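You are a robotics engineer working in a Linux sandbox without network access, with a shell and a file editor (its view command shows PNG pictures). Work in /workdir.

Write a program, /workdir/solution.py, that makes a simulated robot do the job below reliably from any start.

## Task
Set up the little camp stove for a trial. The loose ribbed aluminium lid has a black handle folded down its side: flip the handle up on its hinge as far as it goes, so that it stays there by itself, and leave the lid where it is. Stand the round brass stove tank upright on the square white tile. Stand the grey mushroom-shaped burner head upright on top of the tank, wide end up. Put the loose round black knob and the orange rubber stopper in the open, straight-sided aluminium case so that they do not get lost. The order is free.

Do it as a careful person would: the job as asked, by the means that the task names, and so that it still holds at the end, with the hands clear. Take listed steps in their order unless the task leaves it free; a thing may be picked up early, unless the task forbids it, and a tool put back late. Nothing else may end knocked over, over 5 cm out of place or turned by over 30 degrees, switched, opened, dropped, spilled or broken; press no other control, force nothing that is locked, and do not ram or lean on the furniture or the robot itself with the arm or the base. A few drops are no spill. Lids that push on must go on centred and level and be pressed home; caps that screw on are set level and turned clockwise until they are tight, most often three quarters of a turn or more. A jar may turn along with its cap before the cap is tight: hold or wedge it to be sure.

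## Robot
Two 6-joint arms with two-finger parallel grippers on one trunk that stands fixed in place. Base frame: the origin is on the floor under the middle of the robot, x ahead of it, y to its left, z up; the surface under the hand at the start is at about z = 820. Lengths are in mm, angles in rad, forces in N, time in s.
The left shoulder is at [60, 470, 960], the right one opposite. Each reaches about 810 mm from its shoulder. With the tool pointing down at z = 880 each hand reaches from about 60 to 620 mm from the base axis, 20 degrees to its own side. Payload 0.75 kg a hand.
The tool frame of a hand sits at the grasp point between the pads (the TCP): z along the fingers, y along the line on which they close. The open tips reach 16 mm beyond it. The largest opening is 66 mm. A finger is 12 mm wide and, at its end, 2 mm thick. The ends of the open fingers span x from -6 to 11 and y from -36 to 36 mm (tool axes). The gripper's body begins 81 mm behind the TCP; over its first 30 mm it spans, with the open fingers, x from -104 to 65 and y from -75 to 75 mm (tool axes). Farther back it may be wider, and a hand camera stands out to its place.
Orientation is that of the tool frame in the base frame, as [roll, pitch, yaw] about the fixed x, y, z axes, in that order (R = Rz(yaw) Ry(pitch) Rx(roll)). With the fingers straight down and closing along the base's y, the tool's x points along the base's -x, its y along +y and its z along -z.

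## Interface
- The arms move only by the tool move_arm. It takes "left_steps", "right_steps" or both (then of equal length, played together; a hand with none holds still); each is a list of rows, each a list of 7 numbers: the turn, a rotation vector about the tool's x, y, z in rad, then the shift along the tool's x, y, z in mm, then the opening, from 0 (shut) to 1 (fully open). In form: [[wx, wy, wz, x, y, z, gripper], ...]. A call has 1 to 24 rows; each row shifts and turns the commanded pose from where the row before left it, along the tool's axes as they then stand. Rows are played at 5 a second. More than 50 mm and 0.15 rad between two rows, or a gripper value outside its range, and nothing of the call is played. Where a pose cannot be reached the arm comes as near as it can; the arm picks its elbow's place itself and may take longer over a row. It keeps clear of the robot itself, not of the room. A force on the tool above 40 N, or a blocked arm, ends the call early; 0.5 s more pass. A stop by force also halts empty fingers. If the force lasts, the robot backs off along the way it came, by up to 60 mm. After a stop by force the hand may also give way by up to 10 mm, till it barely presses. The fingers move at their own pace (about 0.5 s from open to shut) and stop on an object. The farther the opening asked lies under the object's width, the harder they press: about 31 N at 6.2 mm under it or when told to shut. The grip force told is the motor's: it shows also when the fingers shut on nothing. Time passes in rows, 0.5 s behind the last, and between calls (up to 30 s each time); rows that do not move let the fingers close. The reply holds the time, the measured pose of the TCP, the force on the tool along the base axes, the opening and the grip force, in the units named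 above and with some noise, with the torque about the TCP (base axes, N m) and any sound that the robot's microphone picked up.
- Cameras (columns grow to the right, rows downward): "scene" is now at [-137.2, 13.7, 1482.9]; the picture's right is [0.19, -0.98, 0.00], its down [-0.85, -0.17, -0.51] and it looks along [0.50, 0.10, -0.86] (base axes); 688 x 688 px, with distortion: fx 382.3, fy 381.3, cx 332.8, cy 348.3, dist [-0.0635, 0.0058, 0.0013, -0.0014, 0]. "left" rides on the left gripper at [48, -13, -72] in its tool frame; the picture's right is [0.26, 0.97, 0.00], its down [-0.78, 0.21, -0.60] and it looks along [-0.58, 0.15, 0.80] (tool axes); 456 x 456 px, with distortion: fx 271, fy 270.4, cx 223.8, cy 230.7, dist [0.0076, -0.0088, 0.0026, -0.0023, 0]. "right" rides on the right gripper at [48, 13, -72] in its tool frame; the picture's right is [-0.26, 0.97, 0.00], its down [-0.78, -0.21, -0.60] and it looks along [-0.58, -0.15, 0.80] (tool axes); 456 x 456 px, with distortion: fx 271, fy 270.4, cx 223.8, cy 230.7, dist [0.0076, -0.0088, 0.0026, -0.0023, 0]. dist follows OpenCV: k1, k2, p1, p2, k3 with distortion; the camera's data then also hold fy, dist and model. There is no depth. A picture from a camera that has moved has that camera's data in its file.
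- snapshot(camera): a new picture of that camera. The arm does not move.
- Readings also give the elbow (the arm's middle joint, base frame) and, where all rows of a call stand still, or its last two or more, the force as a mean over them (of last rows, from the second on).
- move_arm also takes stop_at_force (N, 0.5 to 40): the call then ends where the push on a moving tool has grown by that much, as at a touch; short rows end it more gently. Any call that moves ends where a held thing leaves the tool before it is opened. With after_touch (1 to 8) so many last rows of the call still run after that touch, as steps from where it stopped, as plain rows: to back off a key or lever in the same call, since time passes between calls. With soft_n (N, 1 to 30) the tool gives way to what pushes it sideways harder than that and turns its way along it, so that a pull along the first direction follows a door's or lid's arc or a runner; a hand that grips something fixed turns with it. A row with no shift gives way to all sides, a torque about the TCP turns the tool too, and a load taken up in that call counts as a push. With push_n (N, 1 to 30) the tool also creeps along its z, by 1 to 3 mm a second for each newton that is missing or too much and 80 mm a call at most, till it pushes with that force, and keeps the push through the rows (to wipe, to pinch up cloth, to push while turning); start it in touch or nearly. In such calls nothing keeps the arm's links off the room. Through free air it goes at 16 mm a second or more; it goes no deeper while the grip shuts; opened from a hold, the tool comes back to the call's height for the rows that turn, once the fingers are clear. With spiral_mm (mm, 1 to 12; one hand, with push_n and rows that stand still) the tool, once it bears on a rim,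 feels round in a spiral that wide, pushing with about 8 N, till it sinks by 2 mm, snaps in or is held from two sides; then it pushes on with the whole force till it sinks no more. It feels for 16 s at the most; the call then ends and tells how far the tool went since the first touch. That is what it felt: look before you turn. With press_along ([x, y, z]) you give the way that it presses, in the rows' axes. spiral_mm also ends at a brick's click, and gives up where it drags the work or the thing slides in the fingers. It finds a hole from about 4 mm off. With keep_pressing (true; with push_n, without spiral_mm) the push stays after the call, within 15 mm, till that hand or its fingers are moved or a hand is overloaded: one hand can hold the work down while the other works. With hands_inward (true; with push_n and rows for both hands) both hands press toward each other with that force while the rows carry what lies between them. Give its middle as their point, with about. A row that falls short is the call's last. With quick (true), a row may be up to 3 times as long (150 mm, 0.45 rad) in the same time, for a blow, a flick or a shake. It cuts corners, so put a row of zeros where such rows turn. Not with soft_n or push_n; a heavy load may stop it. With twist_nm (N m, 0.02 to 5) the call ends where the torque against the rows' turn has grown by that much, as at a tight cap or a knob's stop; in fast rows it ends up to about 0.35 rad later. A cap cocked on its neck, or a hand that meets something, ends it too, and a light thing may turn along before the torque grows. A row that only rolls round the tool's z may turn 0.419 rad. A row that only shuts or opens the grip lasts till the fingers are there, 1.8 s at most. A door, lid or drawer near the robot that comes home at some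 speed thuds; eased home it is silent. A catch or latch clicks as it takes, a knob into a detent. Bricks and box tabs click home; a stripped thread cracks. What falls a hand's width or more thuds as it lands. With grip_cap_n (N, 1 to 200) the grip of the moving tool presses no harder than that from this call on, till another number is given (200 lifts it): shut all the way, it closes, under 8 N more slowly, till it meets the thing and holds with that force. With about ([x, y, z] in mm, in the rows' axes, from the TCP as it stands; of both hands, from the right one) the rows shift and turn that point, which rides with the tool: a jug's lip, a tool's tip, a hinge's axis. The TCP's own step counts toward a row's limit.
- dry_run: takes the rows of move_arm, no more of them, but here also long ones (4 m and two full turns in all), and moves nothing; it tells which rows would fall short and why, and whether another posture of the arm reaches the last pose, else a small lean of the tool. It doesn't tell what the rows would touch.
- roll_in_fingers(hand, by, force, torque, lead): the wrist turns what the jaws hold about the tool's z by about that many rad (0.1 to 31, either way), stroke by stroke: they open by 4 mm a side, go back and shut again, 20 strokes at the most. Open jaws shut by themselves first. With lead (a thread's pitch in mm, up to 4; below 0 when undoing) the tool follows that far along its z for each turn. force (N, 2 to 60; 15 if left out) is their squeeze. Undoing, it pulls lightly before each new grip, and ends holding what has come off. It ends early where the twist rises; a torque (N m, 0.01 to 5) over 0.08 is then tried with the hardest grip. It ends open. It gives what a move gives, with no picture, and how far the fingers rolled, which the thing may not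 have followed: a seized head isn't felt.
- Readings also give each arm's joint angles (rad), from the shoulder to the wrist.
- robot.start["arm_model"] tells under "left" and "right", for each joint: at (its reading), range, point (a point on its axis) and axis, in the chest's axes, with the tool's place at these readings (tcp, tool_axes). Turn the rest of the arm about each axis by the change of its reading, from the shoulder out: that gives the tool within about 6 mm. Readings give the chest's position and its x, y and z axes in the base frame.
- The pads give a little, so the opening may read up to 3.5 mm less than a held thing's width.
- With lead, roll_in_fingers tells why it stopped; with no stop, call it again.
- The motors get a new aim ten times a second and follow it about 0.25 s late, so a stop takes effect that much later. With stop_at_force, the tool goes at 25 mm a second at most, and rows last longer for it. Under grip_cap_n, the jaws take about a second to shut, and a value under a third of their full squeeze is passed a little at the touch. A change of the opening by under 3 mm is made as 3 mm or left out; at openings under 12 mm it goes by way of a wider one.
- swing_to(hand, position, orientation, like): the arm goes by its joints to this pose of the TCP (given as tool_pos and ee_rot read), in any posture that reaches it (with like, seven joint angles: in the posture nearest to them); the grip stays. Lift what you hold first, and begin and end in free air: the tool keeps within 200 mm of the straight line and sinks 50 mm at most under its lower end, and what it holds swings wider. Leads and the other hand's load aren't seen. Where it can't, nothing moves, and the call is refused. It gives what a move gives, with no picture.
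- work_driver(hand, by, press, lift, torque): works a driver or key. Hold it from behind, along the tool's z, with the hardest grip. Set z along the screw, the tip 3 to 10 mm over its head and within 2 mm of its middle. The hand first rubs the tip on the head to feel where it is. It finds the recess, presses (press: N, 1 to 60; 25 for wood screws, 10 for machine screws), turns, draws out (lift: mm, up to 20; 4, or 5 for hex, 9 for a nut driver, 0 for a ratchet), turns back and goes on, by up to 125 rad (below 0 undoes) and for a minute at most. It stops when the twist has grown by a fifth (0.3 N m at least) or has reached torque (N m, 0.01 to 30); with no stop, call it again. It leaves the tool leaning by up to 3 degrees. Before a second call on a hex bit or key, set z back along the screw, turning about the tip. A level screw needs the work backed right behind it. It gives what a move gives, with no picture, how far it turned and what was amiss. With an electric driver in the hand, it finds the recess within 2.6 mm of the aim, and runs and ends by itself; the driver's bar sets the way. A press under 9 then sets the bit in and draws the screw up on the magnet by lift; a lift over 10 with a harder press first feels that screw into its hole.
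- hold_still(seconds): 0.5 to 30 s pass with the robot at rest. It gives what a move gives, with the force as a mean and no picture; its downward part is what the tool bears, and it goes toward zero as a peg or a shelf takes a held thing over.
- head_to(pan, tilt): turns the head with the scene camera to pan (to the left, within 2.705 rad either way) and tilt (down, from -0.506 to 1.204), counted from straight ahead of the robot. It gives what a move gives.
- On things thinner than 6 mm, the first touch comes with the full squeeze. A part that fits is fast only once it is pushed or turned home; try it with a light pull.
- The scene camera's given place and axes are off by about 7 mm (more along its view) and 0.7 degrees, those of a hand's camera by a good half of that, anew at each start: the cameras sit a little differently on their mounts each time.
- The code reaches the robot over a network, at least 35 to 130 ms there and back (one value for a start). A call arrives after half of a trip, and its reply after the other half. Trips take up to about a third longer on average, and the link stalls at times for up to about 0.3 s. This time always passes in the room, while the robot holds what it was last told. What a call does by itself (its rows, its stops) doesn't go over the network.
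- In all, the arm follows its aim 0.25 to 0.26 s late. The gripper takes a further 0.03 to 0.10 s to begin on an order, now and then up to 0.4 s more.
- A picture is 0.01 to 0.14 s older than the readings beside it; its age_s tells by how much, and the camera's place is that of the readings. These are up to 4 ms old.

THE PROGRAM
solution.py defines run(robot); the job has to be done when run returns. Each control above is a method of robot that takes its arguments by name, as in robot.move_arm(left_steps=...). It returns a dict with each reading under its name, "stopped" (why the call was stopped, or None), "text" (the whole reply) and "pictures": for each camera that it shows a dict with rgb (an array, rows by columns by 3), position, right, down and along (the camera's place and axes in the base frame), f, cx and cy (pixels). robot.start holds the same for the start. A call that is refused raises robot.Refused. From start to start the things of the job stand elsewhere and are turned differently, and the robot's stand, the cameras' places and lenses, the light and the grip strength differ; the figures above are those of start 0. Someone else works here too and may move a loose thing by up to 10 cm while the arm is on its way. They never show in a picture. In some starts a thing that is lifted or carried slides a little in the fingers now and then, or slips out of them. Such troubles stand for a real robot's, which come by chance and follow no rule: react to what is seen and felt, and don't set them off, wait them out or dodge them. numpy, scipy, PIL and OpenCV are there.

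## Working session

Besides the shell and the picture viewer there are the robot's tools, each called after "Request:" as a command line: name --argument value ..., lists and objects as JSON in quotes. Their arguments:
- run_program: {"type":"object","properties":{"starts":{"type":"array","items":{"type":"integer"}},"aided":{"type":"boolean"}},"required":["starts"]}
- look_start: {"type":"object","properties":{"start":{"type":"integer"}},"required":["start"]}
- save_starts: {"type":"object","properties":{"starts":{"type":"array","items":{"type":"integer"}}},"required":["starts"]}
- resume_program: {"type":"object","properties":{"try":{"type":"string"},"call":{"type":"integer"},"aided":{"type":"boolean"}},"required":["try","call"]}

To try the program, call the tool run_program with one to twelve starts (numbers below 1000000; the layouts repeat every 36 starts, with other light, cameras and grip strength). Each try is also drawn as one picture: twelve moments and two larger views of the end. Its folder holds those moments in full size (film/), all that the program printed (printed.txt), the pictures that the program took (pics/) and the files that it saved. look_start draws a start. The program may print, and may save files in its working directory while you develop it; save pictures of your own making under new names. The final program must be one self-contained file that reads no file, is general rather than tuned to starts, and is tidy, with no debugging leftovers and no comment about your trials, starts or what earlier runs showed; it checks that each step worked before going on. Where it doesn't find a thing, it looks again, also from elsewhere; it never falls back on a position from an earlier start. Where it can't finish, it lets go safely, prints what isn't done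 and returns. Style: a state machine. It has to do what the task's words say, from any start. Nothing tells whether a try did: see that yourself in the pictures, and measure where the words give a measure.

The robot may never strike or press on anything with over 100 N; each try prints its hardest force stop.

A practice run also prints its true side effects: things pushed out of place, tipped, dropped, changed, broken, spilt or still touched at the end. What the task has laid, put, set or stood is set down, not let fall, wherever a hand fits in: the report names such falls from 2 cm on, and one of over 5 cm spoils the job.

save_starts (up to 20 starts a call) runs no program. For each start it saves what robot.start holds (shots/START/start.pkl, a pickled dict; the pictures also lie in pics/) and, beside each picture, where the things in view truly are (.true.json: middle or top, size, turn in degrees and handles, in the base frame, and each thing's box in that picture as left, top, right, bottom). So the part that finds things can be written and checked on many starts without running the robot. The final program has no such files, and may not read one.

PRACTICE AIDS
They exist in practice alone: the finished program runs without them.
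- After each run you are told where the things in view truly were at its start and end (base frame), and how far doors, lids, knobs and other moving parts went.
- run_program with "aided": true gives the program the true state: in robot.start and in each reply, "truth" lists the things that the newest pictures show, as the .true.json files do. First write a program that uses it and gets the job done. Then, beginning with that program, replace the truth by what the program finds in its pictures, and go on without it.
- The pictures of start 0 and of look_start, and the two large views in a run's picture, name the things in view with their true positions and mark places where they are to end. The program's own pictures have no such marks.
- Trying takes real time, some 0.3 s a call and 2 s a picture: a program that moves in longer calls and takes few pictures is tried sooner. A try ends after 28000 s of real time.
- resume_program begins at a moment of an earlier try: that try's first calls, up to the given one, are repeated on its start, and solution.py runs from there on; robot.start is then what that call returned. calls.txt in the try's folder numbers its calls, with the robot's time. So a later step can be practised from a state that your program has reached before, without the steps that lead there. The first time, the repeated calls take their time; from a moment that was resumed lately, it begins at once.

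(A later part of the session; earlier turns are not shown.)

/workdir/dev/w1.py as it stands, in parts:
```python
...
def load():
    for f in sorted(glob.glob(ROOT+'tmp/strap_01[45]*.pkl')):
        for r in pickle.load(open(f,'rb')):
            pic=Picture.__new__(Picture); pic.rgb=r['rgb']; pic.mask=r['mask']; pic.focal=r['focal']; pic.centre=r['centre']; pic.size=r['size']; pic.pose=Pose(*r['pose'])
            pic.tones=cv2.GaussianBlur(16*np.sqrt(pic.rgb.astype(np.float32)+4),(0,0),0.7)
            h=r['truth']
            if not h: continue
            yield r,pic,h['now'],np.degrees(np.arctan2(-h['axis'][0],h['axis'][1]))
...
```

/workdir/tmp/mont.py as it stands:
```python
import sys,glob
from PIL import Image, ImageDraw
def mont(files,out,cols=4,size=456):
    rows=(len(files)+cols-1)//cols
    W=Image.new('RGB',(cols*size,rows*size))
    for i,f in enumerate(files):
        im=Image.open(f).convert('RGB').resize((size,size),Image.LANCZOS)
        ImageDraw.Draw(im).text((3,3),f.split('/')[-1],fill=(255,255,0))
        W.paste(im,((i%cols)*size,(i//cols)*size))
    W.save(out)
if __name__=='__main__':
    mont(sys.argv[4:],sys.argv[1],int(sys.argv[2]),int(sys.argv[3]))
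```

Request:
run_program --starts '[1012,1015,1016,1022,1024,1027,1028,1031,1032,1034,1038,1039]' --aided true

```text
start 1012: the program ran to its end; ended at 346 s after 200 calls; force stops 0; side effects: none; picture: runs/016_start1012/film.png
truly, at the start (base frame, mm): stove case handle middle [338.0, -162.0, 860.0], turned to -0.0 degrees (shut 0.0, open 90.0); stove knob middle [281.0, -115.0, 829.0], turned 99.0 degrees; ribbed stove case middle [420.0, 106.0, 857.0], turned -6.0 degrees; rubber stopper middle [300.0, 57.0, 833.0], turned -10.0 degrees; small brass stove tank middle [296.0, -15.0, 853.0], turned -46.0 degrees; glue drip tile middle [346.0, 338.0, 823.0], turned 134.0 degrees; stove burner head middle [288.0, 185.0, 845.0], turned 54.0 degrees; ribbed stove case cover middle [390.0, -150.0, 849.0], turned -90.0 degrees; pump plunger middle [530.0, -50.0, 830.0], slid to 0.0 (shut 0.0, open 90.0); brass hand pump middle [530.0, 20.0, 830.0], turned 90.0 degrees; lighter trigger middle [574.0, -59.0, 829.0], slid to -0.0 (shut 0.0, open 9.0); filler cap middle [563.0, 347.0, 968.0], turned -90.0 degrees; long gas lighter middle [586.0, -83.0, 829.0], turned -90.0 degrees; wire brush middle [450.0, -370.0, 840.0], turned -82.0 degrees; fuel valve wheel middle [654.0, 274.0, 989.0], turned to 0.0 degrees (shut 0.0, open 180.0); looped generator tube middle [630.0, 346.0, 1069.0], turned -90.0 degrees
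truly, at the end (base frame, mm): stove case handle middle [299.0, -159.0, 829.0], turned to 89.6 degrees (shut 0.0, open 90.0); stove knob middle [429.0, 95.0, 833.0], turned 109.0 degrees; ribbed stove case middle [420.0, 106.0, 857.0], turned -6.0 degrees; rubber stopper middle [423.0, 134.0, 837.0], turned -86.0 degrees; small brass stove tank middle [347.0, 337.0, 859.0], turned -6.0 degrees; glue drip tile middle [346.0, 338.0, 823.0], turned 134.0 degrees; stove burner head middle [348.0, 336.0, 917.0], turned 80.0 degrees; wire brush middle [450.0, -370.0, 840.0], turned -82.0 degrees; filler cap middle [563.0, 347.0, 968.0], turned -90.0 degrees; ribbed stove case cover middle [390.0, -140.0, 849.0], turned -91.0 degrees; looped generator tube middle [630.0, 346.0, 1069.0], turned -90.0 degrees; generator jam nut middle [642.0, 343.0, 1023.0], turned to 0.0 degrees (shut 0.0, open 1440.0); lantern mantle middle [651.0, 374.0, 1089.0], turned -90.0 degrees; lantern mantle middle [651.0, 331.0, 1088.0], turned -90.0 degrees; pressure lantern middle [640.0, 350.0, 1052.0], turned -90.0 degrees; fuel valve wheel middle [654.0, 274.0, 989.0], turned to 0.0 degrees (shut 0.0, open 180.0)
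truly, parts that move: stove case handle turns from 0 (shut) to 90 (open) degrees: -0 at the start, -0 to 90 on the way, 89.6 at the end; pump plunger slides from 0 (shut) to 90 (open) mm: 0 at the start, 0 to 0 on the way, 0 at the end; lighter trigger slides from 0 (shut) to 9 (open) mm: -0 at the start, -0 to -0 on the way, -0 at the end; fuel valve wheel turns from 0 (shut) to 180 (open) degrees: 0 at the start, 0 to 0 on the way, 0 at the end; generator jam nut turns from 0 (shut) to 1440 (open) degrees: 0 at the start, 0 to 0 on the way, 0 at the end; lantern bail turns from 0 (shut) to 160 (open) degrees: -0 at the start, -0 to -0 on the way, -0 at the end
calls 200 t 346.3 real 630 cpu 68

start 1015: the program ran to its end; ended at 407 s after 230 calls; force stops 0; side effects: none; picture: runs/016_start1015/film.png
truly, at the start (base frame, mm): stove case handle middle [338.0, -112.0, 860.0], turned to -0.0 degrees (shut 0.0, open 90.0); stove knob middle [242.0, -129.0, 829.0], turned -159.0 degrees; ribbed stove case middle [372.0, 28.0, 857.0], turned 2.0 degrees; rubber stopper middle [239.0, 126.0, 833.0], turned -23.0 degrees; small brass stove tank middle [253.0, 29.0, 853.0], turned -49.0 degrees; glue drip tile middle [416.0, 216.0, 823.0], turned 90.0 degrees; stove burner head middle [319.0, 154.0, 845.0], turned -28.0 degrees; ribbed stove case cover middle [390.0, -100.0, 849.0], turned -90.0 degrees; filler cap middle [563.0, 397.0, 968.0], turned -90.0 degrees; wire brush middle [450.0, -320.0, 840.0], turned -82.0 degrees; brass hand pump middle [530.0, 70.0, 830.0], turned 90.0 degrees; pump plunger middle [530.0, 0.0, 830.0], slid to 0.0 (shut 0.0, open 90.0); looped generator tube middle [630.0, 396.0, 1069.0], turned -90.0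 degrees; lantern mantle middle [651.0, 381.0, 1088.0], turned -90.0 degrees; fuel valve wheel middle [654.0, 324.0, 989.0], turned to 0.0 degrees (shut 0.0, open 180.0); generator jam nut middle [642.0, 393.0, 1023.0], turned to 0.0 degrees (shut 0.0, open 1440.0)
truly, at the end (base frame, mm): stove case handle middle [299.0, -117.0, 828.0], turned to 90.0 degrees (shut 0.0, open 90.0); stove knob middle [374.0, 42.0, 833.0], turned -102.0 degrees; ribbed stove case middle [372.0, 30.0, 857.0], turned 1.0 degrees; rubber stopper middle [378.0, -1.0, 837.0], turned -78.0 degrees; small brass stove tank middle [417.0, 215.0, 859.0], turned -151.0 degrees; glue drip tile middle [416.0, 216.0, 823.0], turned 90.0 degrees; stove burner head middle [416.0, 213.0, 917.0], turned -121.0 degrees; wire brush middle [450.0, -320.0, 840.0], turned -82.0 degrees; filler cap middle [563.0, 397.0, 968.0], turned -90.0 degrees; looped generator tube middle [630.0, 396.0, 1069.0], turned -90.0 degrees; lantern mantle middle [651.0, 424.0, 1089.0], turned -90.0 degrees; lantern mantle middle [651.0, 381.0, 1088.0], turned -90.0 degrees; ribbed stove case cover middle [390.0, -97.0, 849.0], turned -90.0 degrees; pressure lantern middle [640.0, 400.0, 1052.0], turned -90.0 degrees; fuel valve wheel middle [654.0, 324.0, 989.0], turned to 0.0 degrees (shut 0.0, open 180.0); lantern bail middle [670.0, 358.0, 1003.0], turned to -0.0 degrees (shut 0.0, open 160.0)
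truly, parts that move: stove case handle turns from 0 (shut) to 90 (open) degrees: -0 at the start, -0 to 90 on the way, 90 at the end; pump plunger slides from 0 (shut) to 90 (open) mm: 0 at the start, 0 to 0 on the way, 0 at the end; fuel valve wheel turns from 0 (shut) to 180 (open) degrees: 0 at the start, 0 to 0 on the way, 0 at the end; generator jam nut turns from 0 (shut) to 1440 (open) degrees: 0 at the start, 0 to 0 on the way, 0 at the end; lighter trigger slides from 0 (shut) to 9 (open) mm: -0 at the start, -0 to -0 on the way, -0 at the end; lantern bail turns from 0 (shut) to 160 (open) degrees: -0 at the start, -0 to -0 on the way, -0 at the end
approach: the head is not seen
calls 230 t 406.6 real 703 cpu 80

start 1016: the program ran to its end; ended at 405 s after 230 calls; force stops 0; side effects: none; picture: runs/016_start1016/film.png
truly, at the start (base frame, mm): stove case handle middle [338.0, -111.0, 860.0], turned to -0.0 degrees (shut 0.0, open 90.0); stove knob middle [256.0, -109.0, 829.0], turned 75.0 degrees; ribbed stove case middle [405.0, 86.0, 857.0], turned 9.0 degrees; rubber stopper middle [244.0, 233.0, 833.0], turned -99.0 degrees; small brass stove tank middle [259.0, 61.0, 853.0], turned -123.0 degrees; glue drip tile middle [327.0, 364.0, 823.0], turned 106.0 degrees; stove burner head middle [354.0, 207.0, 845.0], turned -142.0 degrees; ribbed stove case cover middle [390.0, -100.0, 849.0], turned -90.0 degrees; filler cap middle [563.0, 397.0, 968.0], turned -90.0 degrees; brass hand pump middle [530.0, 70.0, 830.0], turned 90.0 degrees; pump plunger middle [530.0, 0.0, 830.0], slid to 0.0 (shut 0.0, open 90.0); fuel valve wheel middle [654.0, 324.0, 989.0], turned to 0.0 degrees (shut 0.0, open 180.0); lighter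 trigger middle [574.0, -9.0, 829.0], slid to -0.0 (shut 0.0, open 9.0); looped generator tube middle [630.0, 396.0, 1069.0], turned -90.0 degrees; lantern mantle middle [651.0, 381.0, 1088.0], turned -90.0 degrees; long gas lighter middle [586.0, -33.0, 829.0], turned -90.0 degrees
truly, at the end (base frame, mm): stove case handle middle [302.0, -110.0, 828.0], turned to 90.0 degrees (shut 0.0, open 90.0); stove knob middle [403.0, 89.0, 833.0], turned -46.0 degrees; ribbed stove case middle [404.0, 89.0, 857.0], turned 8.0 degrees; rubber stopper middle [422.0, 118.0, 837.0], turned -105.0 degrees; small brass stove tank middle [328.0, 363.0, 859.0], turned -83.0 degrees; glue drip tile middle [327.0, 364.0, 823.0], turned 106.0 degrees; stove burner head middle [329.0, 363.0, 917.0], turned -27.0 degrees; wire brush middle [450.0, -320.0, 840.0], turned -82.0 degrees; filler cap middle [563.0, 397.0, 968.0], turned -90.0 degrees; looped generator tube middle [630.0, 396.0, 1069.0], turned -90.0 degrees; lantern mantle middle [651.0, 424.0, 1089.0], turned -90.0 degrees; lantern mantle middle [651.0, 381.0, 1088.0], turned -90.0 degrees; left mantle holder middle [651.0, 422.0, 1112.0], turned to 0.0 degrees (shut 0.0, open 8.0); ribbed stove case cover middle [393.0, -90.0, 849.0], turned -90.0 degrees; pressure lantern middle [640.0, 400.0, 1052.0], turned -90.0 degrees; fuel valve wheel middle [654.0, 324.0, 989.0], turned to 0.0 degrees (shut 0.0, open 180.0)
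truly, parts that move: stove case handle turns from 0 (shut) to 90 (open) degrees: -0 at the start, -0 to 90 on the way, 90 at the end; pump plunger slides from 0 (shut) to 90 (open) mm: 0 at the start, 0 to 0 on the way, 0 at the end; fuel valve wheel turns from 0 (shut) to 180 (open) degrees: 0 at the start, 0 to 0 on the way, 0 at the end; lighter trigger slides from 0 (shut) to 9 (open) mm: -0 at the start, -0 to -0 on the way, -0 at the end; generator jam nut turns from 0 (shut) to 1440 (open) degrees: 0 at the start, 0 to 0 on the way, 0 at the end; left mantle holder turns from 0 (shut) to 8 (open) degrees: 0 at the start, 0 to 0 on the way, 0 at the end; lantern bail turns from 0 (shut) to 160 (open) degrees: -0 at the start, -0 to -0 on the way, -0 at the end
approach: something has moved
calls 230 t 404.7 real 682 cpu 77

start 1022: the program ran to its end; ended at 421 s after 253 calls; force stops 0; side effects: none; picture: runs/016_start1022/film.png
truly, at the start (base frame, mm): stove case handle middle [338.0, -112.0, 860.0], turned to -0.0 degrees (shut 0.0, open 90.0); stove knob middle [245.0, -116.0, 829.0], turned -35.0 degrees; ribbed stove case middle [429.0, 86.0, 857.0], turned -80.0 degrees; rubber stopper middle [293.0, 62.0, 833.0], turned -105.0 degrees; small brass stove tank middle [274.0, -22.0, 853.0], turned 144.0 degrees; glue drip tile middle [404.0, 281.0, 823.0], turned 60.0 degrees; stove burner head middle [283.0, 160.0, 845.0], turned 71.0 degrees; ribbed stove case cover middle [390.0, -100.0, 849.0], turned -90.0 degrees; brass hand pump middle [530.0, 70.0, 830.0], turned 90.0 degrees; pump plunger middle [530.0, 0.0, 830.0], slid to 0.0 (shut 0.0, open 90.0); wire brush middle [450.0, -320.0, 840.0], turned -82.0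 degrees; lighter trigger middle [574.0, -9.0, 829.0], slid to -0.0 (shut 0.0, open 9.0); long gas lighter middle [586.0, -33.0, 829.0], turned -90.0 degrees; filler cap middle [563.0, 397.0, 968.0], turned -90.0 degrees
truly, at the end (base frame, mm): stove case handle middle [299.0, -107.0, 828.0], turned to 90.0 degrees (shut 0.0, open 90.0); ribbed stove case middle [427.0, 90.0, 857.0], turned -78.0 degrees; rubber stopper middle [431.0, 90.0, 855.0], turned 175.0 degrees; small brass stove tank middle [404.0, 281.0, 859.0], turned 160.0 degrees; glue drip tile middle [404.0, 281.0, 823.0], turned 60.0 degrees; stove burner head middle [406.0, 280.0, 917.0], turned 74.0 degrees; wire brush middle [450.0, -320.0, 840.0], turned -82.0 degrees; filler cap middle [563.0, 397.0, 968.0], turned -90.0 degrees; looped generator tube middle [630.0, 396.0, 1069.0], turned -90.0 degrees; lantern mantle middle [651.0, 424.0, 1089.0], turned -90.0 degrees; lantern mantle middle [651.0, 381.0, 1088.0], turned -90.0 degrees; ribbed stove case cover middle [390.0, -86.0, 849.0], turned -89.0 degrees; pressure lantern middle [640.0, 400.0, 1052.0], turned -90.0 degrees; fuel valve wheel middle [654.0, 324.0, 989.0], turned to 0.0 degrees (shut 0.0, open 180.0); lantern bail middle [670.0, 358.0, 1003.0], turned to -0.0 degrees (shut 0.0, open 160.0)
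truly, parts that move: stove case handle turns from 0 (shut) to 90 (open) degrees: -0 at the start, -0 to 90 on the way, 90 at the end; pump plunger slides from 0 (shut) to 90 (open) mm: 0 at the start, 0 to 0 on the way, 0 at the end; lighter trigger slides from 0 (shut) to 9 (open) mm: -0 at the start, -0 to -0 on the way, -0 at the end; generator jam nut turns from 0 (shut) to 1440 (open) degrees: 0 at the start, 0 to 0 on the way, 0 at the end; fuel valve wheel turns from 0 (shut) to 180 (open) degrees: 0 at the start, 0 to 0 on the way, 0 at the end; lantern bail turns from 0 (shut) to 160 (open) degrees: -0 at the start, -0 to -0 on the way, -0 at the end
calls 253 t 420.9 real 702 cpu 73

start 1024: the program ran to its end; ended at 475 s after 280 calls; force stops 0; side effects: none; picture: runs/016_start1024/film.png
truly, at the start (base frame, mm): stove case handle middle [388.0, -161.0, 860.0], turned to -0.0 degrees (shut 0.0, open 90.0); stove knob middle [314.0, -170.0, 829.0], turned 28.0 degrees; ribbed stove case middle [450.0, 126.0, 857.0], turned 3.0 degrees; rubber stopper middle [359.0, 81.0, 833.0], turned -56.0 degrees; small brass stove tank middle [309.0, -60.0, 853.0], turned 88.0 degrees; glue drip tile middle [485.0, 299.0, 823.0], turned -93.0 degrees; stove burner head middle [366.0, 274.0, 845.0], turned -89.0 degrees; ribbed stove case cover middle [440.0, -150.0, 849.0], turned -90.0 degrees; wire brush middle [500.0, -370.0, 840.0], turned -82.0 degrees; pump plunger middle [580.0, -50.0, 830.0], slid to 0.0 (shut 0.0, open 90.0); brass hand pump middle [580.0, 20.0, 830.0], turned 90.0 degrees; lighter trigger middle [624.0, -59.0, 829.0], slid to -0.0 (shut 0.0, open 9.0); long gas lighter middle [636.0, -83.0, 829.0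], turned -90.0 degrees; filler cap middle [613.0, 347.0, 968.0], turned -90.0 degrees
truly, at the end (base frame, mm): stove case handle middle [353.0, -160.0, 828.0], turned to 90.0 degrees (shut 0.0, open 90.0); stove knob middle [443.0, 124.0, 842.0], turned 67.0 degrees; ribbed stove case middle [447.0, 128.0, 857.0], turned 4.0 degrees; rubber stopper middle [468.0, 142.0, 837.0], turned 21.0 degrees; small brass stove tank middle [486.0, 297.0, 859.0], turned 101.0 degrees; glue drip tile middle [485.0, 299.0, 823.0], turned -93.0 degrees; stove burner head middle [484.0, 298.0, 917.0], turned 159.0 degrees; wire brush middle [500.0, -370.0, 840.0], turned -82.0 degrees; filler cap middle [613.0, 347.0, 968.0], turned -90.0 degrees; ribbed stove case cover middle [445.0, -143.0, 849.0], turned -92.0 degrees
truly, parts that move: stove case handle turns from 0 (shut) to 90 (open) degrees: -0 at the start, -0 to 90 on the way, 90 at the end; pump plunger slides from 0 (shut) to 90 (open) mm: 0 at the start, 0 to 0 on the way, 0 at the end; lighter trigger slides from 0 (shut) to 9 (open) mm: -0 at the start, -0 to -0 on the way, -0 at the end; fuel valve wheel turns from 0 (shut) to 180 (open) degrees: 0 at the start, 0 to 0 on the way, 0 at the end; lantern bail turns from 0 (shut) to 160 (open) degrees: -0 at the start, -0 to -0 on the way, -0 at the end
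approach: the knob is not seen
calls 280 t 474.9 real 761 cpu 91

start 1027: the program ran to its end; ended at 390 s after 225 calls; force stops 0; side effects: none; picture: runs/016_start1027/film.png
truly, at the start (base frame, mm): stove case handle middle [338.0, -111.0, 860.0], turned to -0.0 degrees (shut 0.0, open 90.0); stove knob middle [294.0, -84.0, 829.0], turned -32.0 degrees; ribbed stove case middle [420.0, 109.0, 857.0], turned -95.0 degrees; rubber stopper middle [268.0, 100.0, 833.0], turned -152.0 degrees; small brass stove tank middle [295.0, 12.0, 853.0], turned 76.0 degrees; glue drip tile middle [383.0, 241.0, 823.0], turned -177.0 degrees; stove burner head middle [250.0, 244.0, 845.0], turned -3.0 degrees; ribbed stove case cover middle [390.0, -100.0, 849.0], turned -90.0 degrees; brass hand pump middle [530.0, 70.0, 830.0], turned 90.0 degrees; pump plunger middle [530.0, 0.0, 830.0], slid to 0.0 (shut 0.0, open 90.0); wire brush middle [450.0, -320.0, 840.0], turned -82.0 degrees; lighter trigger middle [574.0, -9.0, 829.0], slid to -0.0 (shut 0.0, open 9.0); filler cap middle [563.0, 397.0, 968.0], turned -90.0 degrees; long gas lighter middle [586.0, -33.0, 829.0], turned -90.0 degrees; fuel valve wheel middle [654.0, 324.0, 989.0], turned to 0.0 degrees (shut 0.0, open 180.0)
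truly, at the end (base frame, mm): stove case handle middle [302.0, -111.0, 829.0], turned to 88.6 degrees (shut 0.0, open 90.0); stove knob middle [424.0, 119.0, 833.0], turned -140.0 degrees; ribbed stove case middle [420.0, 109.0, 857.0], turned -95.0 degrees; rubber stopper middle [423.0, 81.0, 837.0], turned 90.0 degrees; small brass stove tank middle [383.0, 241.0, 859.0], turned 101.0 degrees; glue drip tile middle [383.0, 241.0, 823.0], turned -177.0 degrees; stove burner head middle [385.0, 240.0, 917.0], turned 11.0 degrees; wire brush middle [450.0, -320.0, 840.0], turned -82.0 degrees; filler cap middle [563.0, 397.0, 968.0], turned -90.0 degrees; looped generator tube middle [630.0, 396.0, 1069.0], turned -90.0 degrees; lantern mantle middle [651.0, 424.0, 1089.0], turned -90.0 degrees; lantern mantle middle [651.0, 381.0, 1088.0], turned -90.0 degrees; pressure lantern middle [640.0, 400.0, 1052.0], turned -90.0 degrees; fuel valve wheel middle [654.0, 324.0, 989.0], turned to 0.0 degrees (shut 0.0, open 180.0); ribbed stove case cover middle [392.0, -89.0, 849.0], turned -89.0 degrees; lantern bail middle [670.0, 358.0, 1003.0], turned to -0.0 degrees (shut 0.0, open 160.0)
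truly, parts that move: stove case handle turns from 0 (shut) to 90 (open) degrees: -0 at the start, -0 to 90 on the way, 88.6 at the end; pump plunger slides from 0 (shut) to 90 (open) mm: 0 at the start, 0 to 0 on the way, 0 at the end; lighter trigger slides from 0 (shut) to 9 (open) mm: -0 at the start, -0 to -0 on the way, -0 at the end; fuel valve wheel turns from 0 (shut) to 180 (open) degrees: 0 at the start, 0 to 0 on the way, 0 at the end; generator jam nut turns from 0 (shut) to 1440 (open) degrees: 0 at the start, 0 to 0 on the way, 0 at the end; lantern bail turns from 0 (shut) to 160 (open) degrees: -0 at the start, -0 to -0 on the way, -0 at the end
calls 225 t 390.0 real 663 cpu 70

start 1028: the program ran to its end; ended at 360 s after 197 calls; force stops 0; side effects: none; picture: runs/016_start1028/film.png
truly, at the start (base frame, mm): stove case handle middle [388.0, -112.0, 860.0], turned to -0.0 degrees (shut 0.0, open 90.0); stove knob middle [319.0, -101.0, 829.0], turned -91.0 degrees; ribbed stove case middle [441.0, 106.0, 857.0], turned 130.0 degrees; rubber stopper middle [319.0, 172.0, 833.0], turned -127.0 degrees; small brass stove tank middle [305.0, 36.0, 853.0], turned -3.0 degrees; glue drip tile middle [326.0, 361.0, 823.0], turned -172.0 degrees; stove burner head middle [340.0, 253.0, 845.0], turned 131.0 degrees; ribbed stove case cover middle [440.0, -100.0, 849.0], turned -90.0 degrees; pump plunger middle [580.0, 0.0, 830.0], slid to 0.0 (shut 0.0, open 90.0); filler cap middle [613.0, 397.0, 968.0], turned -90.0 degrees; brass hand pump middle [580.0, 70.0, 830.0], turned 90.0 degrees; wire brush middle [500.0, -320.0, 840.0], turned -82.0 degrees; lighter trigger middle [624.0, -9.0, 829.0], slid to -0.0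 (shut 0.0, open 9.0); looped generator tube middle [680.0, 396.0, 1069.0], turned -90.0 degrees; long gas lighter middle [636.0, -33.0, 829.0], turned -90.0 degrees; fuel valve wheel middle [704.0, 324.0, 989.0], turned to 0.0 degrees (shut 0.0, open 180.0)
truly, at the end (base frame, mm): stove case handle middle [353.0, -114.0, 829.0], turned to 89.9 degrees (shut 0.0, open 90.0); stove knob middle [447.0, 118.0, 833.0], turned 39.0 degrees; ribbed stove case middle [442.0, 106.0, 857.0], turned 130.0 degrees; small brass stove tank middle [327.0, 359.0, 859.0], turned 36.0 degrees; glue drip tile middle [326.0, 361.0, 823.0], turned -172.0 degrees; stove burner head middle [327.0, 359.0, 917.0], turned 147.0 degrees; wire brush middle [500.0, -320.0, 840.0], turned -82.0 degrees; filler cap middle [613.0, 397.0, 968.0], turned -90.0 degrees; ribbed stove case cover middle [443.0, -91.0, 849.0], turned -88.0 degrees; looped generator tube middle [680.0, 396.0, 1069.0], turned -90.0 degrees
truly, parts that move: stove case handle turns from 0 (shut) to 90 (open) degrees: -0 at the start, -0 to 90 on the way, 89.9 at the end; pump plunger slides from 0 (shut) to 90 (open) mm: 0 at the start, 0 to 0 on the way, 0 at the end; lighter trigger slides from 0 (shut) to 9 (open) mm: -0 at the start, -0 to -0 on the way, -0 at the end; fuel valve wheel turns from 0 (shut) to 180 (open) degrees: 0 at the start, 0 to 0 on the way, 0 at the end; lantern bail turns from 0 (shut) to 160 (open) degrees: -0 at the start, -0 to -0 on the way, -0 at the end; generator jam nut turns from 0 (shut) to 1440 (open) degrees: 0 at the start, 0 to 0 on the way, 0 at the end
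calls 197 t 359.6 real 630 cpu 64

start 1031: the program ran to its end; ended at 420 s after 251 calls; force stops 0; side effects: none; picture: runs/016_start1031/film.png
truly, at the start (base frame, mm): stove case handle middle [338.0, -161.0, 860.0], turned to -0.0 degrees (shut 0.0, open 90.0); stove knob middle [269.0, -183.0, 829.0], turned -100.0 degrees; ribbed stove case middle [412.0, -4.0, 857.0], turned 80.0 degrees; rubber stopper middle [254.0, 27.0, 833.0], turned -57.0 degrees; small brass stove tank middle [268.0, -102.0, 853.0], turned 104.0 degrees; glue drip tile middle [395.0, 372.0, 823.0], turned -72.0 degrees; stove burner head middle [302.0, 103.0, 845.0], turned 110.0 degrees; ribbed stove case cover middle [390.0, -150.0, 849.0], turned -90.0 degrees; brass hand pump middle [530.0, 20.0, 830.0], turned 90.0 degrees; pump plunger middle [530.0, -50.0, 830.0], slid to 0.0 (shut 0.0, open 90.0); wire brush middle [450.0, -370.0, 840.0], turned -82.0 degrees; lighter trigger middle [574.0, -59.0, 829.0], slid to -0.0 (shut 0.0, open 9.0); long gas lighter middle [586.0, -83.0, 829.0], turned -90.0 degrees; filler cap middle [563.0, 347.0, 968.0], turned -90.0 degrees; fuel valve wheel middle [654.0, 274.0, 989.0], turned to 0.0 degrees (shut 0.0, open 180.0)
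truly, at the end (base frame, mm): stove case handle middle [299.0, -165.0, 829.0], turned to 89.5 degrees (shut 0.0, open 90.0); stove knob middle [410.0, 9.0, 833.0], turned 134.0 degrees; ribbed stove case middle [410.0, -5.0, 857.0], turned 79.0 degrees; rubber stopper middle [429.0, -29.0, 837.0], turned -85.0 degrees; small brass stove tank middle [397.0, 372.0, 859.0], turned 157.0 degrees; glue drip tile middle [395.0, 372.0, 823.0], turned -72.0 degrees; stove burner head middle [398.0, 372.0, 917.0], turned 117.0 degrees; wire brush middle [450.0, -370.0, 840.0], turned -82.0 degrees; filler cap middle [563.0, 347.0, 968.0], turned -90.0 degrees; ribbed stove case cover middle [390.0, -146.0, 849.0], turned -91.0 degrees; looped generator tube middle [630.0, 346.0, 1069.0], turned -90.0 degrees; lantern mantle middle [651.0, 374.0, 1089.0], turned -90.0 degrees; lantern mantle middle [651.0, 331.0, 1088.0], turned -90.0 degrees; pressure lantern middle [640.0, 350.0, 1052.0], turned -90.0 degrees
truly, parts that move: stove case handle turns from 0 (shut) to 90 (open) degrees: -0 at the start, -0 to 90 on the way, 89.5 at the end; pump plunger slides from 0 (shut) to 90 (open) mm: 0 at the start, 0 to 0 on the way, 0 at the end; lighter trigger slides from 0 (shut) to 9 (open) mm: -0 at the start, -0 to -0 on the way, -0 at the end; fuel valve wheel turns from 0 (shut) to 180 (open) degrees: 0 at the start, 0 to 0 on the way, 0 at the end; generator jam nut turns from 0 (shut) to 1440 (open) degrees: 0 at the start, 0 to 0 on the way, 0 at the end; lantern bail turns from 0 (shut) to 160 (open) degrees: -0 at the start, -0 to -0 on the way, -0 at the end
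approach: the hand is held up
calls 251 t 420.4 real 734 cpu 70

start 1032: the program ran to its end; ended at 392 s after 227 calls; force stops 0; side effects: none; picture: runs/016_start1032/film.png
truly, at the start (base frame, mm): stove case handle middle [388.0, -112.0, 860.0], turned to -0.0 degrees (shut 0.0, open 90.0); stove knob middle [340.0, -157.0, 829.0], turned 66.0 degrees; ribbed stove case middle [460.0, 111.0, 857.0], turned -130.0 degrees; rubber stopper middle [313.0, 117.0, 833.0], turned -115.0 degrees; small brass stove tank middle [315.0, 34.0, 853.0], turned -118.0 degrees; glue drip tile middle [333.0, 361.0, 823.0], turned -33.0 degrees; stove burner head middle [312.0, 184.0, 845.0], turned 47.0 degrees; ribbed stove case cover middle [440.0, -100.0, 849.0], turned -90.0 degrees; pump plunger middle [580.0, 0.0, 830.0], slid to 0.0 (shut 0.0, open 90.0); filler cap middle [613.0, 397.0, 968.0], turned -90.0 degrees; wire brush middle [500.0, -320.0, 840.0], turned -82.0 degrees; brass hand pump middle [580.0, 70.0, 830.0], turned 90.0 degrees; lighter trigger middle [624.0, -9.0, 829.0], slid to -0.0 (shut 0.0, open 9.0); looped generator tube middle [680.0, 396.0, 1069.0], turned -90.0 degrees; right mantle holder middle [701.0, 379.0, 1112.0], turned to -0.0 degrees (shut 0.0, open 8.0); lantern mantle middle [701.0, 381.0, 1088.0], turned -90.0 degrees
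truly, at the end (base frame, mm): stove case handle middle [351.0, -114.0, 829.0], turned to 89.7 degrees (shut 0.0, open 90.0); stove knob middle [479.0, 113.0, 833.0], turned 73.0 degrees; ribbed stove case middle [460.0, 111.0, 857.0], turned -130.0 degrees; small brass stove tank middle [330.0, 363.0, 859.0], turned -80.0 degrees; glue drip tile middle [333.0, 361.0, 823.0], turned -33.0 degrees; stove burner head middle [332.0, 362.0, 917.0], turned 75.0 degrees; wire brush middle [500.0, -320.0, 840.0], turned -82.0 degrees; filler cap middle [613.0, 397.0, 968.0], turned -90.0 degrees; ribbed stove case cover middle [441.0, -91.0, 849.0], turned -89.0 degrees; looped generator tube middle [680.0, 396.0, 1069.0], turned -90.0 degrees
truly, parts that move: stove case handle turns from 0 (shut) to 90 (open) degrees: -0 at the start, -0 to 90 on the way, 89.7 at the end; pump plunger slides from 0 (shut) to 90 (open) mm: 0 at the start, 0 to 0 on the way, 0 at the end; lighter trigger slides from 0 (shut) to 9 (open) mm: -0 at the start, -0 to -0 on the way, -0 at the end; right mantle holder turns from 0 (shut) to 8 (open) degrees: -0 at the start, -0 to -0 on the way, -0 at the end; fuel valve wheel turns from 0 (shut) to 180 (open) degrees: 0 at the start, 0 to 0 on the way, 0 at the end; lantern bail turns from 0 (shut) to 160 (open) degrees: -0 at the start, -0 to -0 on the way, -0 at the end
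calls 227 t 392.1 real 683 cpu 75

start 1034: the program ran to its end; ended at 376 s after 211 calls; force stops 0; side effects: none; picture: runs/016_start1034/film.png
truly, at the start (base frame, mm): stove case handle middle [338.0, -212.0, 860.0], turned to -0.0 degrees (shut 0.0, open 90.0); stove knob middle [289.0, -211.0, 829.0], turned 48.0 degrees; ribbed stove case middle [416.0, 9.0, 857.0], turned 164.0 degrees; rubber stopper middle [265.0, 8.0, 833.0], turned -157.0 degrees; small brass stove tank middle [280.0, -62.0, 853.0], turned 100.0 degrees; glue drip tile middle [306.0, 298.0, 823.0], turned 49.0 degrees; stove burner head middle [247.0, 90.0, 845.0], turned -106.0 degrees; ribbed stove case cover middle [390.0, -200.0, 849.0], turned -90.0 degrees; pump plunger middle [530.0, -100.0, 830.0], slid to 0.0 (shut 0.0, open 90.0); brass hand pump middle [530.0, -30.0, 830.0], turned 90.0 degrees; lighter trigger middle [574.0, -109.0, 829.0], slid to -0.0 (shut 0.0, open 9.0); wire brush middle [450.0, -420.0, 840.0], turned -82.0 degrees; filler cap middle [563.0, 297.0, 968.0], turned -90.0 degrees; long gas lighter middle [586.0, -133.0, 829.0], turned -90.0 degrees; fuel valve wheel middle [654.0, 224.0, 989.0], turned to 0.0 degrees (shut 0.0, open 180.0); looped generator tube middle [630.0, 296.0, 1069.0], turned -90.0 degrees
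truly, at the end (base frame, mm): stove case handle middle [302.0, -216.0, 830.0], turned to 88.2 degrees (shut 0.0, open 90.0); stove knob middle [414.0, 19.0, 842.0], turned 10.0 degrees; ribbed stove case middle [414.0, 12.0, 857.0], turned 164.0 degrees; rubber stopper middle [420.0, -11.0, 837.0], turned -178.0 degrees; small brass stove tank middle [308.0, 297.0, 859.0], turned 133.0 degrees; glue drip tile middle [306.0, 298.0, 823.0], turned 49.0 degrees; stove burner head middle [308.0, 296.0, 917.0], turned -77.0 degrees; wire brush middle [450.0, -420.0, 840.0], turned -82.0 degrees; ribbed stove case cover middle [391.0, -192.0, 849.0], turned -87.0 degrees; filler cap middle [563.0, 297.0, 968.0], turned -90.0 degrees; looped generator tube middle [630.0, 296.0, 1069.0], turned -90.0 degrees; lantern mantle middle [651.0, 324.0, 1089.0], turned -90.0 degrees; generator jam nut middle [642.0, 293.0, 1023.0], turned to 0.0 degrees (shut 0.0, open 1440.0); lantern mantle middle [651.0, 281.0, 1088.0], turned -90.0 degrees
truly, parts that move: stove case handle turns from 0 (shut) to 90 (open) degrees: -0 at the start, -0 to 90 on the way, 88.2 at the end; pump plunger slides from 0 (shut) to 90 (open) mm: 0 at the start, 0 to 0 on the way, 0 at the end; lighter trigger slides from 0 (shut) to 9 (open) mm: -0 at the start, -0 to -0 on the way, -0 at the end; fuel valve wheel turns from 0 (shut) to 180 (open) degrees: 0 at the start, 0 to 0 on the way, 0 at the end; generator jam nut turns from 0 (shut) to 1440 (open) degrees: 0 at the start, 0 to 0 on the way, 0 at the end; lantern bail turns from 0 (shut) to 160 (open) degrees: -0 at the start, -0 to -0 on the way, -0 at the end
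approach: something has moved
calls 211 t 375.6 real 646 cpu 73

start 1038: the program ran to its end; ended at 460 s after 269 calls; force stops 0; side effects: none; picture: runs/016_start1038/film.png
truly, at the start (base frame, mm): stove case handle middle [338.0, -112.0, 860.0], turned to -0.0 degrees (shut 0.0, open 90.0); stove knob middle [255.0, -140.0, 829.0], turned -99.0 degrees; ribbed stove case middle [389.0, 160.0, 857.0], turned 82.0 degrees; rubber stopper middle [375.0, 38.0, 833.0], turned 4.0 degrees; small brass stove tank middle [254.0, -25.0, 853.0], turned 168.0 degrees; glue drip tile middle [307.0, 395.0, 823.0], turned -88.0 degrees; stove burner head middle [248.0, 235.0, 845.0], turned -101.0 degrees; ribbed stove case cover middle [390.0, -100.0, 849.0], turned -90.0 degrees; pump plunger middle [530.0, 0.0, 830.0], slid to 0.0 (shut 0.0, open 90.0); wire brush middle [450.0, -320.0, 840.0], turned -82.0 degrees; brass hand pump middle [530.0, 70.0, 830.0], turned 90.0 degrees; lighter trigger middle [574.0, -9.0, 829.0], slid to -0.0 (shut 0.0, open 9.0); long gas lighter middle [586.0, -33.0, 829.0], turned -90.0 degrees; filler cap middle [563.0, 397.0, 968.0], turned -90.0 degrees
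truly, at the end (base frame, mm): stove case handle middle [303.0, -120.0, 828.0], turned to 90.0 degrees (shut 0.0, open 90.0); stove knob middle [405.0, 160.0, 833.0], turned -85.0 degrees; ribbed stove case middle [388.0, 159.0, 857.0], turned 82.0 degrees; small brass stove tank middle [302.0, 393.0, 859.0], turned -141.0 degrees; glue drip tile middle [308.0, 395.0, 823.0], turned -88.0 degrees; stove burner head middle [303.0, 393.0, 917.0], turned -67.0 degrees; wire brush middle [450.0, -320.0, 840.0], turned -82.0 degrees; filler cap middle [563.0, 397.0, 968.0], turned -90.0 degrees; looped generator tube middle [630.0, 396.0, 1069.0], turned -90.0 degrees; ribbed stove case cover middle [394.0, -99.0, 849.0], turned -89.0 degrees; lantern mantle middle [651.0, 424.0, 1089.0], turned -90.0 degrees; lantern mantle middle [651.0, 381.0, 1088.0], turned -90.0 degrees; pressure lantern middle [640.0, 400.0, 1052.0], turned -90.0 degrees; fuel valve wheel middle [654.0, 324.0, 989.0], turned to 0.0 degrees (shut 0.0, open 180.0); lantern bail middle [670.0, 358.0, 1003.0], turned to -0.0 degrees (shut 0.0, open 160.0)
truly, parts that move: stove case handle turns from 0 (shut) to 90 (open) degrees: -0 at the start, -0 to 90 on the way, 90 at the end; pump plunger slides from 0 (shut) to 90 (open) mm: 0 at the start, 0 to 0 on the way, 0 at the end; lighter trigger slides from 0 (shut) to 9 (open) mm: -0 at the start, -0 to -0 on the way, -0 at the end; fuel valve wheel turns from 0 (shut) to 180 (open) degrees: 0 at the start, 0 to 0 on the way, 0 at the end; lantern bail turns from 0 (shut) to 160 (open) degrees: -0 at the start, -0 to -0 on the way, -0 at the end
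carry: the tile is not seen
carry: the tile is not seen
set_down: the tile is not seen
calls 269 t 460.4 real 789 cpu 81

start 1039: the program ran to its end; ended at 388 s after 239 calls; force stops 0; side effects: none; picture: runs/016_start1039/film.png
truly, at the start (base frame, mm): stove case handle middle [338.0, -162.0, 860.0], turned to -0.0 degrees (shut 0.0, open 90.0); stove knob middle [271.0, -169.0, 829.0], turned -101.0 degrees; ribbed stove case middle [406.0, 47.0, 857.0], turned -3.0 degrees; rubber stopper middle [241.0, 34.0, 833.0], turned 81.0 degrees; small brass stove tank middle [263.0, -39.0, 853.0], turned 13.0 degrees; glue drip tile middle [375.0, 299.0, 823.0], turned -150.0 degrees; stove burner head middle [273.0, 99.0, 845.0], turned 13.0 degrees; ribbed stove case cover middle [390.0, -150.0, 849.0], turned -90.0 degrees; brass hand pump middle [530.0, 20.0, 830.0], turned 90.0 degrees; wire brush middle [450.0, -370.0, 840.0], turned -82.0 degrees; pump plunger middle [530.0, -50.0, 830.0], slid to 0.0 (shut 0.0, open 90.0); filler cap middle [563.0, 347.0, 968.0], turned -90.0 degrees; lighter trigger middle [574.0, -59.0, 829.0], slid to -0.0 (shut 0.0, open 9.0); long gas lighter middle [586.0, -83.0, 829.0], turned -90.0 degrees; fuel valve wheel middle [654.0, 274.0, 989.0], turned to 0.0 degrees (shut 0.0, open 180.0); looped generator tube middle [630.0, 346.0, 1069.0], turned -90.0 degrees
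truly, at the end (base frame, mm): stove case handle middle [306.0, -166.0, 829.0], turned to 89.5 degrees (shut 0.0, open 90.0); stove knob middle [420.0, 40.0, 833.0], turned -81.0 degrees; ribbed stove case middle [406.0, 47.0, 857.0], turned -3.0 degrees; small brass stove tank middle [373.0, 300.0, 859.0], turned 35.0 degrees; glue drip tile middle [375.0, 299.0, 823.0], turned -150.0 degrees; stove burner head middle [374.0, 299.0, 917.0], turned 43.0 degrees; wire brush middle [450.0, -370.0, 840.0], turned -82.0 degrees; filler cap middle [563.0, 347.0, 968.0], turned -90.0 degrees; ribbed stove case cover middle [398.0, -151.0, 849.0], turned -93.0 degrees; looped generator tube middle [630.0, 346.0, 1069.0], turned -90.0 degrees; generator jam nut middle [642.0, 343.0, 1023.0], turned to 0.0 degrees (shut 0.0, open 1440.0); lantern mantle middle [651.0, 374.0, 1089.0], turned -90.0 degrees; lantern mantle middle [651.0, 331.0, 1088.0], turned -90.0 degrees; pressure lantern middle [640.0, 350.0, 1052.0], turned -90.0 degrees
truly, parts that move: stove case handle turns from 0 (shut) to 90 (open) degrees: -0 at the start, -0 to 90 on the way, 89.5 at the end; pump plunger slides from 0 (shut) to 90 (open) mm: 0 at the start, 0 to 0 on the way, 0 at the end; lighter trigger slides from 0 (shut) to 9 (open) mm: -0 at the start, -0 to -0 on the way, -0 at the end; fuel valve wheel turns from 0 (shut) to 180 (open) degrees: 0 at the start, 0 to 0 on the way, 0 at the end; lantern bail turns from 0 (shut) to 160 (open) degrees: -0 at the start, -0 to -0 on the way, -0 at the end; generator jam nut turns from 0 (shut) to 1440 (open) degrees: 0 at the start, 0 to 0 on the way, 0 at the end
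calls 239 t 388.2 real 703 cpu 65
```

```bash
cd /workdir && for s in 1028 1032 1038 1039 1022; do echo $s; grep "   true" runs/016_start$s/log.txt | tail -1 | cut -c1-220;  grep "   est" runs/016_start$s/log.txt | tail -1 | cut -c1-220; done; echo; grep -B7 -A3 TROUBLE runs/016_start1038/log.txt | cut -c1-150 | head -48; echo; grep -B9 TROUBLE runs/016_start1031/log.txt | cut -c1-150
```

```text
1028
   true ti[326. 361. 823.] ta[327. 359. 859.] li[443. -91. 849.] ca[442. 106. 857.] st[437.  85. 837.] kn[447. 118. 833.] he[327. 359. 917.]
   est  ti[318.1 359.9 823. ] ta[320.5 358.8 859. ] li[431.8 -93.5 848.5] ca[433.4 103.  857.3] st[428.   82.1 836.5] kn[438.3 115.2 832.8] he[320.9 357.9 917. ]
1032
   true ti[333. 361. 823.] ta[330. 363. 859.] li[441. -91. 849.] ca[460. 111. 857.] st[445. 102. 837.] kn[479. 113. 833.] he[332. 362. 917.]
   est  ti[330.3 361.3 822.9] ta[328.4 363.8 859. ] li[437.5 -90.7 848.4] ca[457.7 110.4 857.3] st[442.2 101.9 836.4] kn[476.  113.  832.6] he[330.6 363.1 917. ]
1038
   true ti[308. 395. 823.] ta[302. 393. 859.] li[394. -99. 849.] ca[388. 159. 857.] st[377. 135. 837.] kn[405. 160. 833.] he[303. 393. 917.]
   est  ti[308.1 391.5 823. ] ta[303.4 390.6 859. ] li[ 390.8 -102.8  848.5] ca[387.4 154.  857.4] st[375.8 130.4 836.5] kn[403.7 155.5 832.9] he[304.3 390.3 917. ]
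1039
   true ti[375. 299. 823.] ta[373. 300. 859.] li[ 398. -151.  849.] ca[406.  47. 857.] st[389.  22. 837.] kn[420.  40. 833.] he[374. 299. 917.]
   est  ti[374.7 299.3 822.9] ta[374.3 301.1 859. ] li[ 395.2 -150.4  848.5] ca[405.3  47.2 857.3] st[388.3  22.9 836.5] kn[418.8  40.5 832.8] he[375.5 300.2 917. ]
1022
   true ti[404. 281. 823.] ta[404. 281. 859.] li[390. -86. 849.] ca[427.  90. 857.] st[431.  90. 855.] kn[422.  88. 833.] he[406. 280. 917.]
   est  ti[406.8 282.1 823. ] ta[407.6 281.9 859. ] li[390.2 -84.9 848.5] ca[429.2  90.7 857.4] st[433.1  90.6 854.7] kn[424.6  88.4 832.9] he[409.7 280.6 917. ]

    #22 l at [250.2 -32.2 868.8] miss [0.3 0.1 2.9] ang 0.1 gap 59.9 F [-1.7, 3.1, -10.0]
  #23 look left: li81 kn100 grip [3.  0.1 3.5] tilt 0.3 sup 0.98
#23 t=48.0 cpu=13 CARRY tank
    #24 l at [249.6 -31.9 927.9] miss [ 1.2 -0.6  1. ] ang 0.1 gap 59.9 F [1.2, -4.6, -8.8]
    #26 l at [304.2 388.6 930.6] miss [-0.1  2.5 -1.7] ang 1.6 gap 59.9 F [8.5, -3.4, -4.4]
    #27 l at [305.  393.1 893.9] miss [-0.9 -2.  -1.4] ang 0.6 gap 59.9 F [1.3, 0.8, 6.2]
  #28 look left: ti42 ;  grip [3.1 0.1 3.5] tilt 0.3 sup 0.97 MISSING tile
   TROUBLE Trouble('the tile is not seen')
#28 t=60.8 cpu=15 RECOVER tank
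    #30 l at [303.3 393.5 901.3] miss [ 1.8 -0.4  2.2] ang 0.3 gap 59.9 F [-0.2, -0.9, -10.8]
    #31 l at [301.5 394.1 951.9] miss [ 1.6 -0.7 -0.6] ang 0.2 gap 59.9 F [0.5, 0.1, -11.8]
  #32 look left: ti38 ;  grip [3.1 0.1 3.5] tilt 0.0 sup 0.99 MISSING tile
  #33 look scene: ti100 li92 ca76 st100 kn100 he96
#33 t=66.0 cpu=17 CARRY tank
    #34 l at [304.9 389.5 895. ] miss [-1.1  1.4 -2.6] ang 0.2 gap 59.9 F [1.8, 0.1, 6.9]
  #35 look left: ti41 ;  grip [3.1 0.1 3.4] tilt 0.1 sup 0.98 MISSING tile
   TROUBLE Trouble('the tile is not seen')
#35 t=69.7 cpu=18 RECOVER tank
    #37 l at [302.9 390.3 902.3] miss [ 1.4 -0.8  2.3] ang 0.5 gap 59.9 F [0.0, 0.1, -12.1]
    #38 l at [302.  390.1 952.3] miss [ 0.8 -0.   0. ] ang 0.1 gap 59.9 F [0.6, 0.8, -11.0]
--
  #40 look scene: ti98 li89 ca80 st100 kn100 he95
#40 t=74.6 cpu=19 CARRY tank
    #41 l at [304.8 389.9 895.1] miss [-1.4  0.9 -2.6] ang 0.5 gap 59.9 F [1.8, -0.1, 4.9]
  #42 look left: ti43 grip [3.1 0.1 3.5] tilt 0.6 sup 0.97
#42 t=78.2 cpu=21 SET_DOWN tank
    #43 l at [306.5 389.9 871.5] miss [-0.7 -0.9 -1. ] ang 0.3 gap 59.9 F [1.9, 1.1, 6.7]
  #44 look left: ti42 ;  grip [3.  0.1 3.5] tilt 0.3 sup 0.87 MISSING tile
   TROUBLE Trouble('the tile is not seen')
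#44 t=81.1 cpu=22 RECOVER tank
    #46 l at [304.5 389.6 878.7] miss [1.6 0.  2.4] ang 0.1 gap 59.9 F [1.2, -0.7, -11.1]
    #47 l at [304.9 389.6 928.3] miss [-0.3 -0.5  0.4] ang 0.1 gap 59.9 F [1.8, -0.3, -10.2]

    #11 l at [255.4 -80.7 933. ] miss [ 1.1  0.8 -1.8] ang 0.3 gap 65.9 F [1.1, -1.2, 2.4]
  #12 look left: ta91 li73 kn100
    #13 l at [260.1 -92.8 891.1] miss [ 0.7  0.9 -0.8] ang 0.3 gap 65.9 F [-7.4, 18.8, -0.1]
    #14 l at [262.1 -91.4 888. ] miss [-1.2 -0.4  2.3] ang 0.4 gap 65.9 F [-8.6, 19.9, -0.9]
    #15 l at [263.2 -92.1 891.1] miss [-2.4  0.3 -0.8] ang 0.3 gap 65.9 F [0.6, 0.5, -8.1]
  #16 look left: ta90 li68 kn100
    #17 l at [260.5 -93.5 891.7] miss [ 0.8  1.2 -1.4] ang 0.2 gap 65.9 F [-2.4, 6.5, -0.4]
    #18 l at [260.8 -94.2 892.1] miss [ 0.5  1.9 -1.8] ang 0.3 gap 65.9 F [7.2, -20.4, 0.8]
    #19 l at [260.7 -93.5 899.4] miss [ 0.6  1.2 -9.2] ang 1.0 gap 65.9 F [5.4, -19.2, -3.6]
   TROUBLE Trouble('the hand is held up')
```

```bash
cd /workdir && python3 tmp/mont.py tmp/m.png 2 520 runs/016_start1038/ov028_left.jpg runs/016_start1038/ov032_left.jpg; sed -n 8,16p runs/016_start1031/log.txt | cut -c1-150; python3 - <<'EOF'
import pickle,numpy as np
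np.set_printoptions(precision=3,suppress=True,linewidth=150)
st,log=pickle.load(open('runs/016_start1031/log.pkl','rb'))
for n in range(12,20):
    name,k,r=log[n]
    if name=='move_arm': print(n+1,np.array(k['left_steps']).sum(0)[:6],len(k['left_steps']),r['left_tool_pos'],np.array(r['left_joint angles'])[[0,1,3,4,5,6]], [l for l in r['text'].split('\n') if 'short' in l or 'reach' in l])
EOF
```

```text
  #4 look scene: ti100 ta96 li90 ca86 st100 kn100 he89
    strap True open 1.2 yaw -168.0 true -0.0 -167.3 [390.0, -150.0, 849.0]
#4 t=19.8 cpu=11 CHOOSE 
   est  ti[393.7 373.3 823. ] ta[ 264.4 -101.3  853. ] li[ 386.  -149.3  848.3] ca[408.   -4.5 857.5] st[251.   27.9 832.9] kn[ 265.1 -182.3  829. ] h
   true ti[395. 372. 823.] ta[ 268. -102.  853.] li[ 390. -150.  849.] ca[412.  -4. 857.] st[254.  27. 833.] kn[ 269. -183.  829.] he[302. 103. 845.]
#4 t=19.8 cpu=12 APPROACH tank
   plan 2.5 left tile [-70.3  17.2]
    #6 l at [253.4 -63.5 958.9] miss [-1.2 -3.6 15.3] ang 2.0 gap 65.9 F [-6.6, 19.8, -4.7]
    #7 l at [251.5 -67.7 972. ] miss [0.7 0.6 2.2] ang 0.1 gap 65.9 F [0.9, -2.6, -5.5]
13 [ 0.006 -0.004  0.006 -3.906 -0.712 45.065] 8 [267.7, -88.6, 890.0] [ 1.223  0.735  1.042 -0.028  1.077  0.017] []
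14 [ 0.002  0.012 -0.005  3.461  0.933  2.178] 2 [269.6, -87.2, 886.9] [ 1.216  0.742  1.04  -0.017  1.08   0.01 ] []
15 [ -0.004  -0.048  -0.002  -9.904  -0.881 -25.507] 2 [270.8, -87.9, 890.0] [ 1.216  0.742  1.03  -0.024  1.089  0.021] []
17 [ 0.007  0.018  0.011  3.279 -3.985 14.095] 2 [268.2, -89.9, 890.9] [ 1.22   0.74   1.028 -0.021  1.086  0.012] []
18 [-0.001 -0.013 -0.004 -1.893  1.927 -8.065] 2 [268.5, -90.6, 891.3] [ 1.222  0.74   1.028 -0.019  1.08   0.012] []
19 [ -0.003  -0.017  -0.002  -3.048   1.442 -10.935] 2 [268.3, -89.9, 898.6] [ 1.22   0.723  1.038 -0.017  1.077  0.009] []
```

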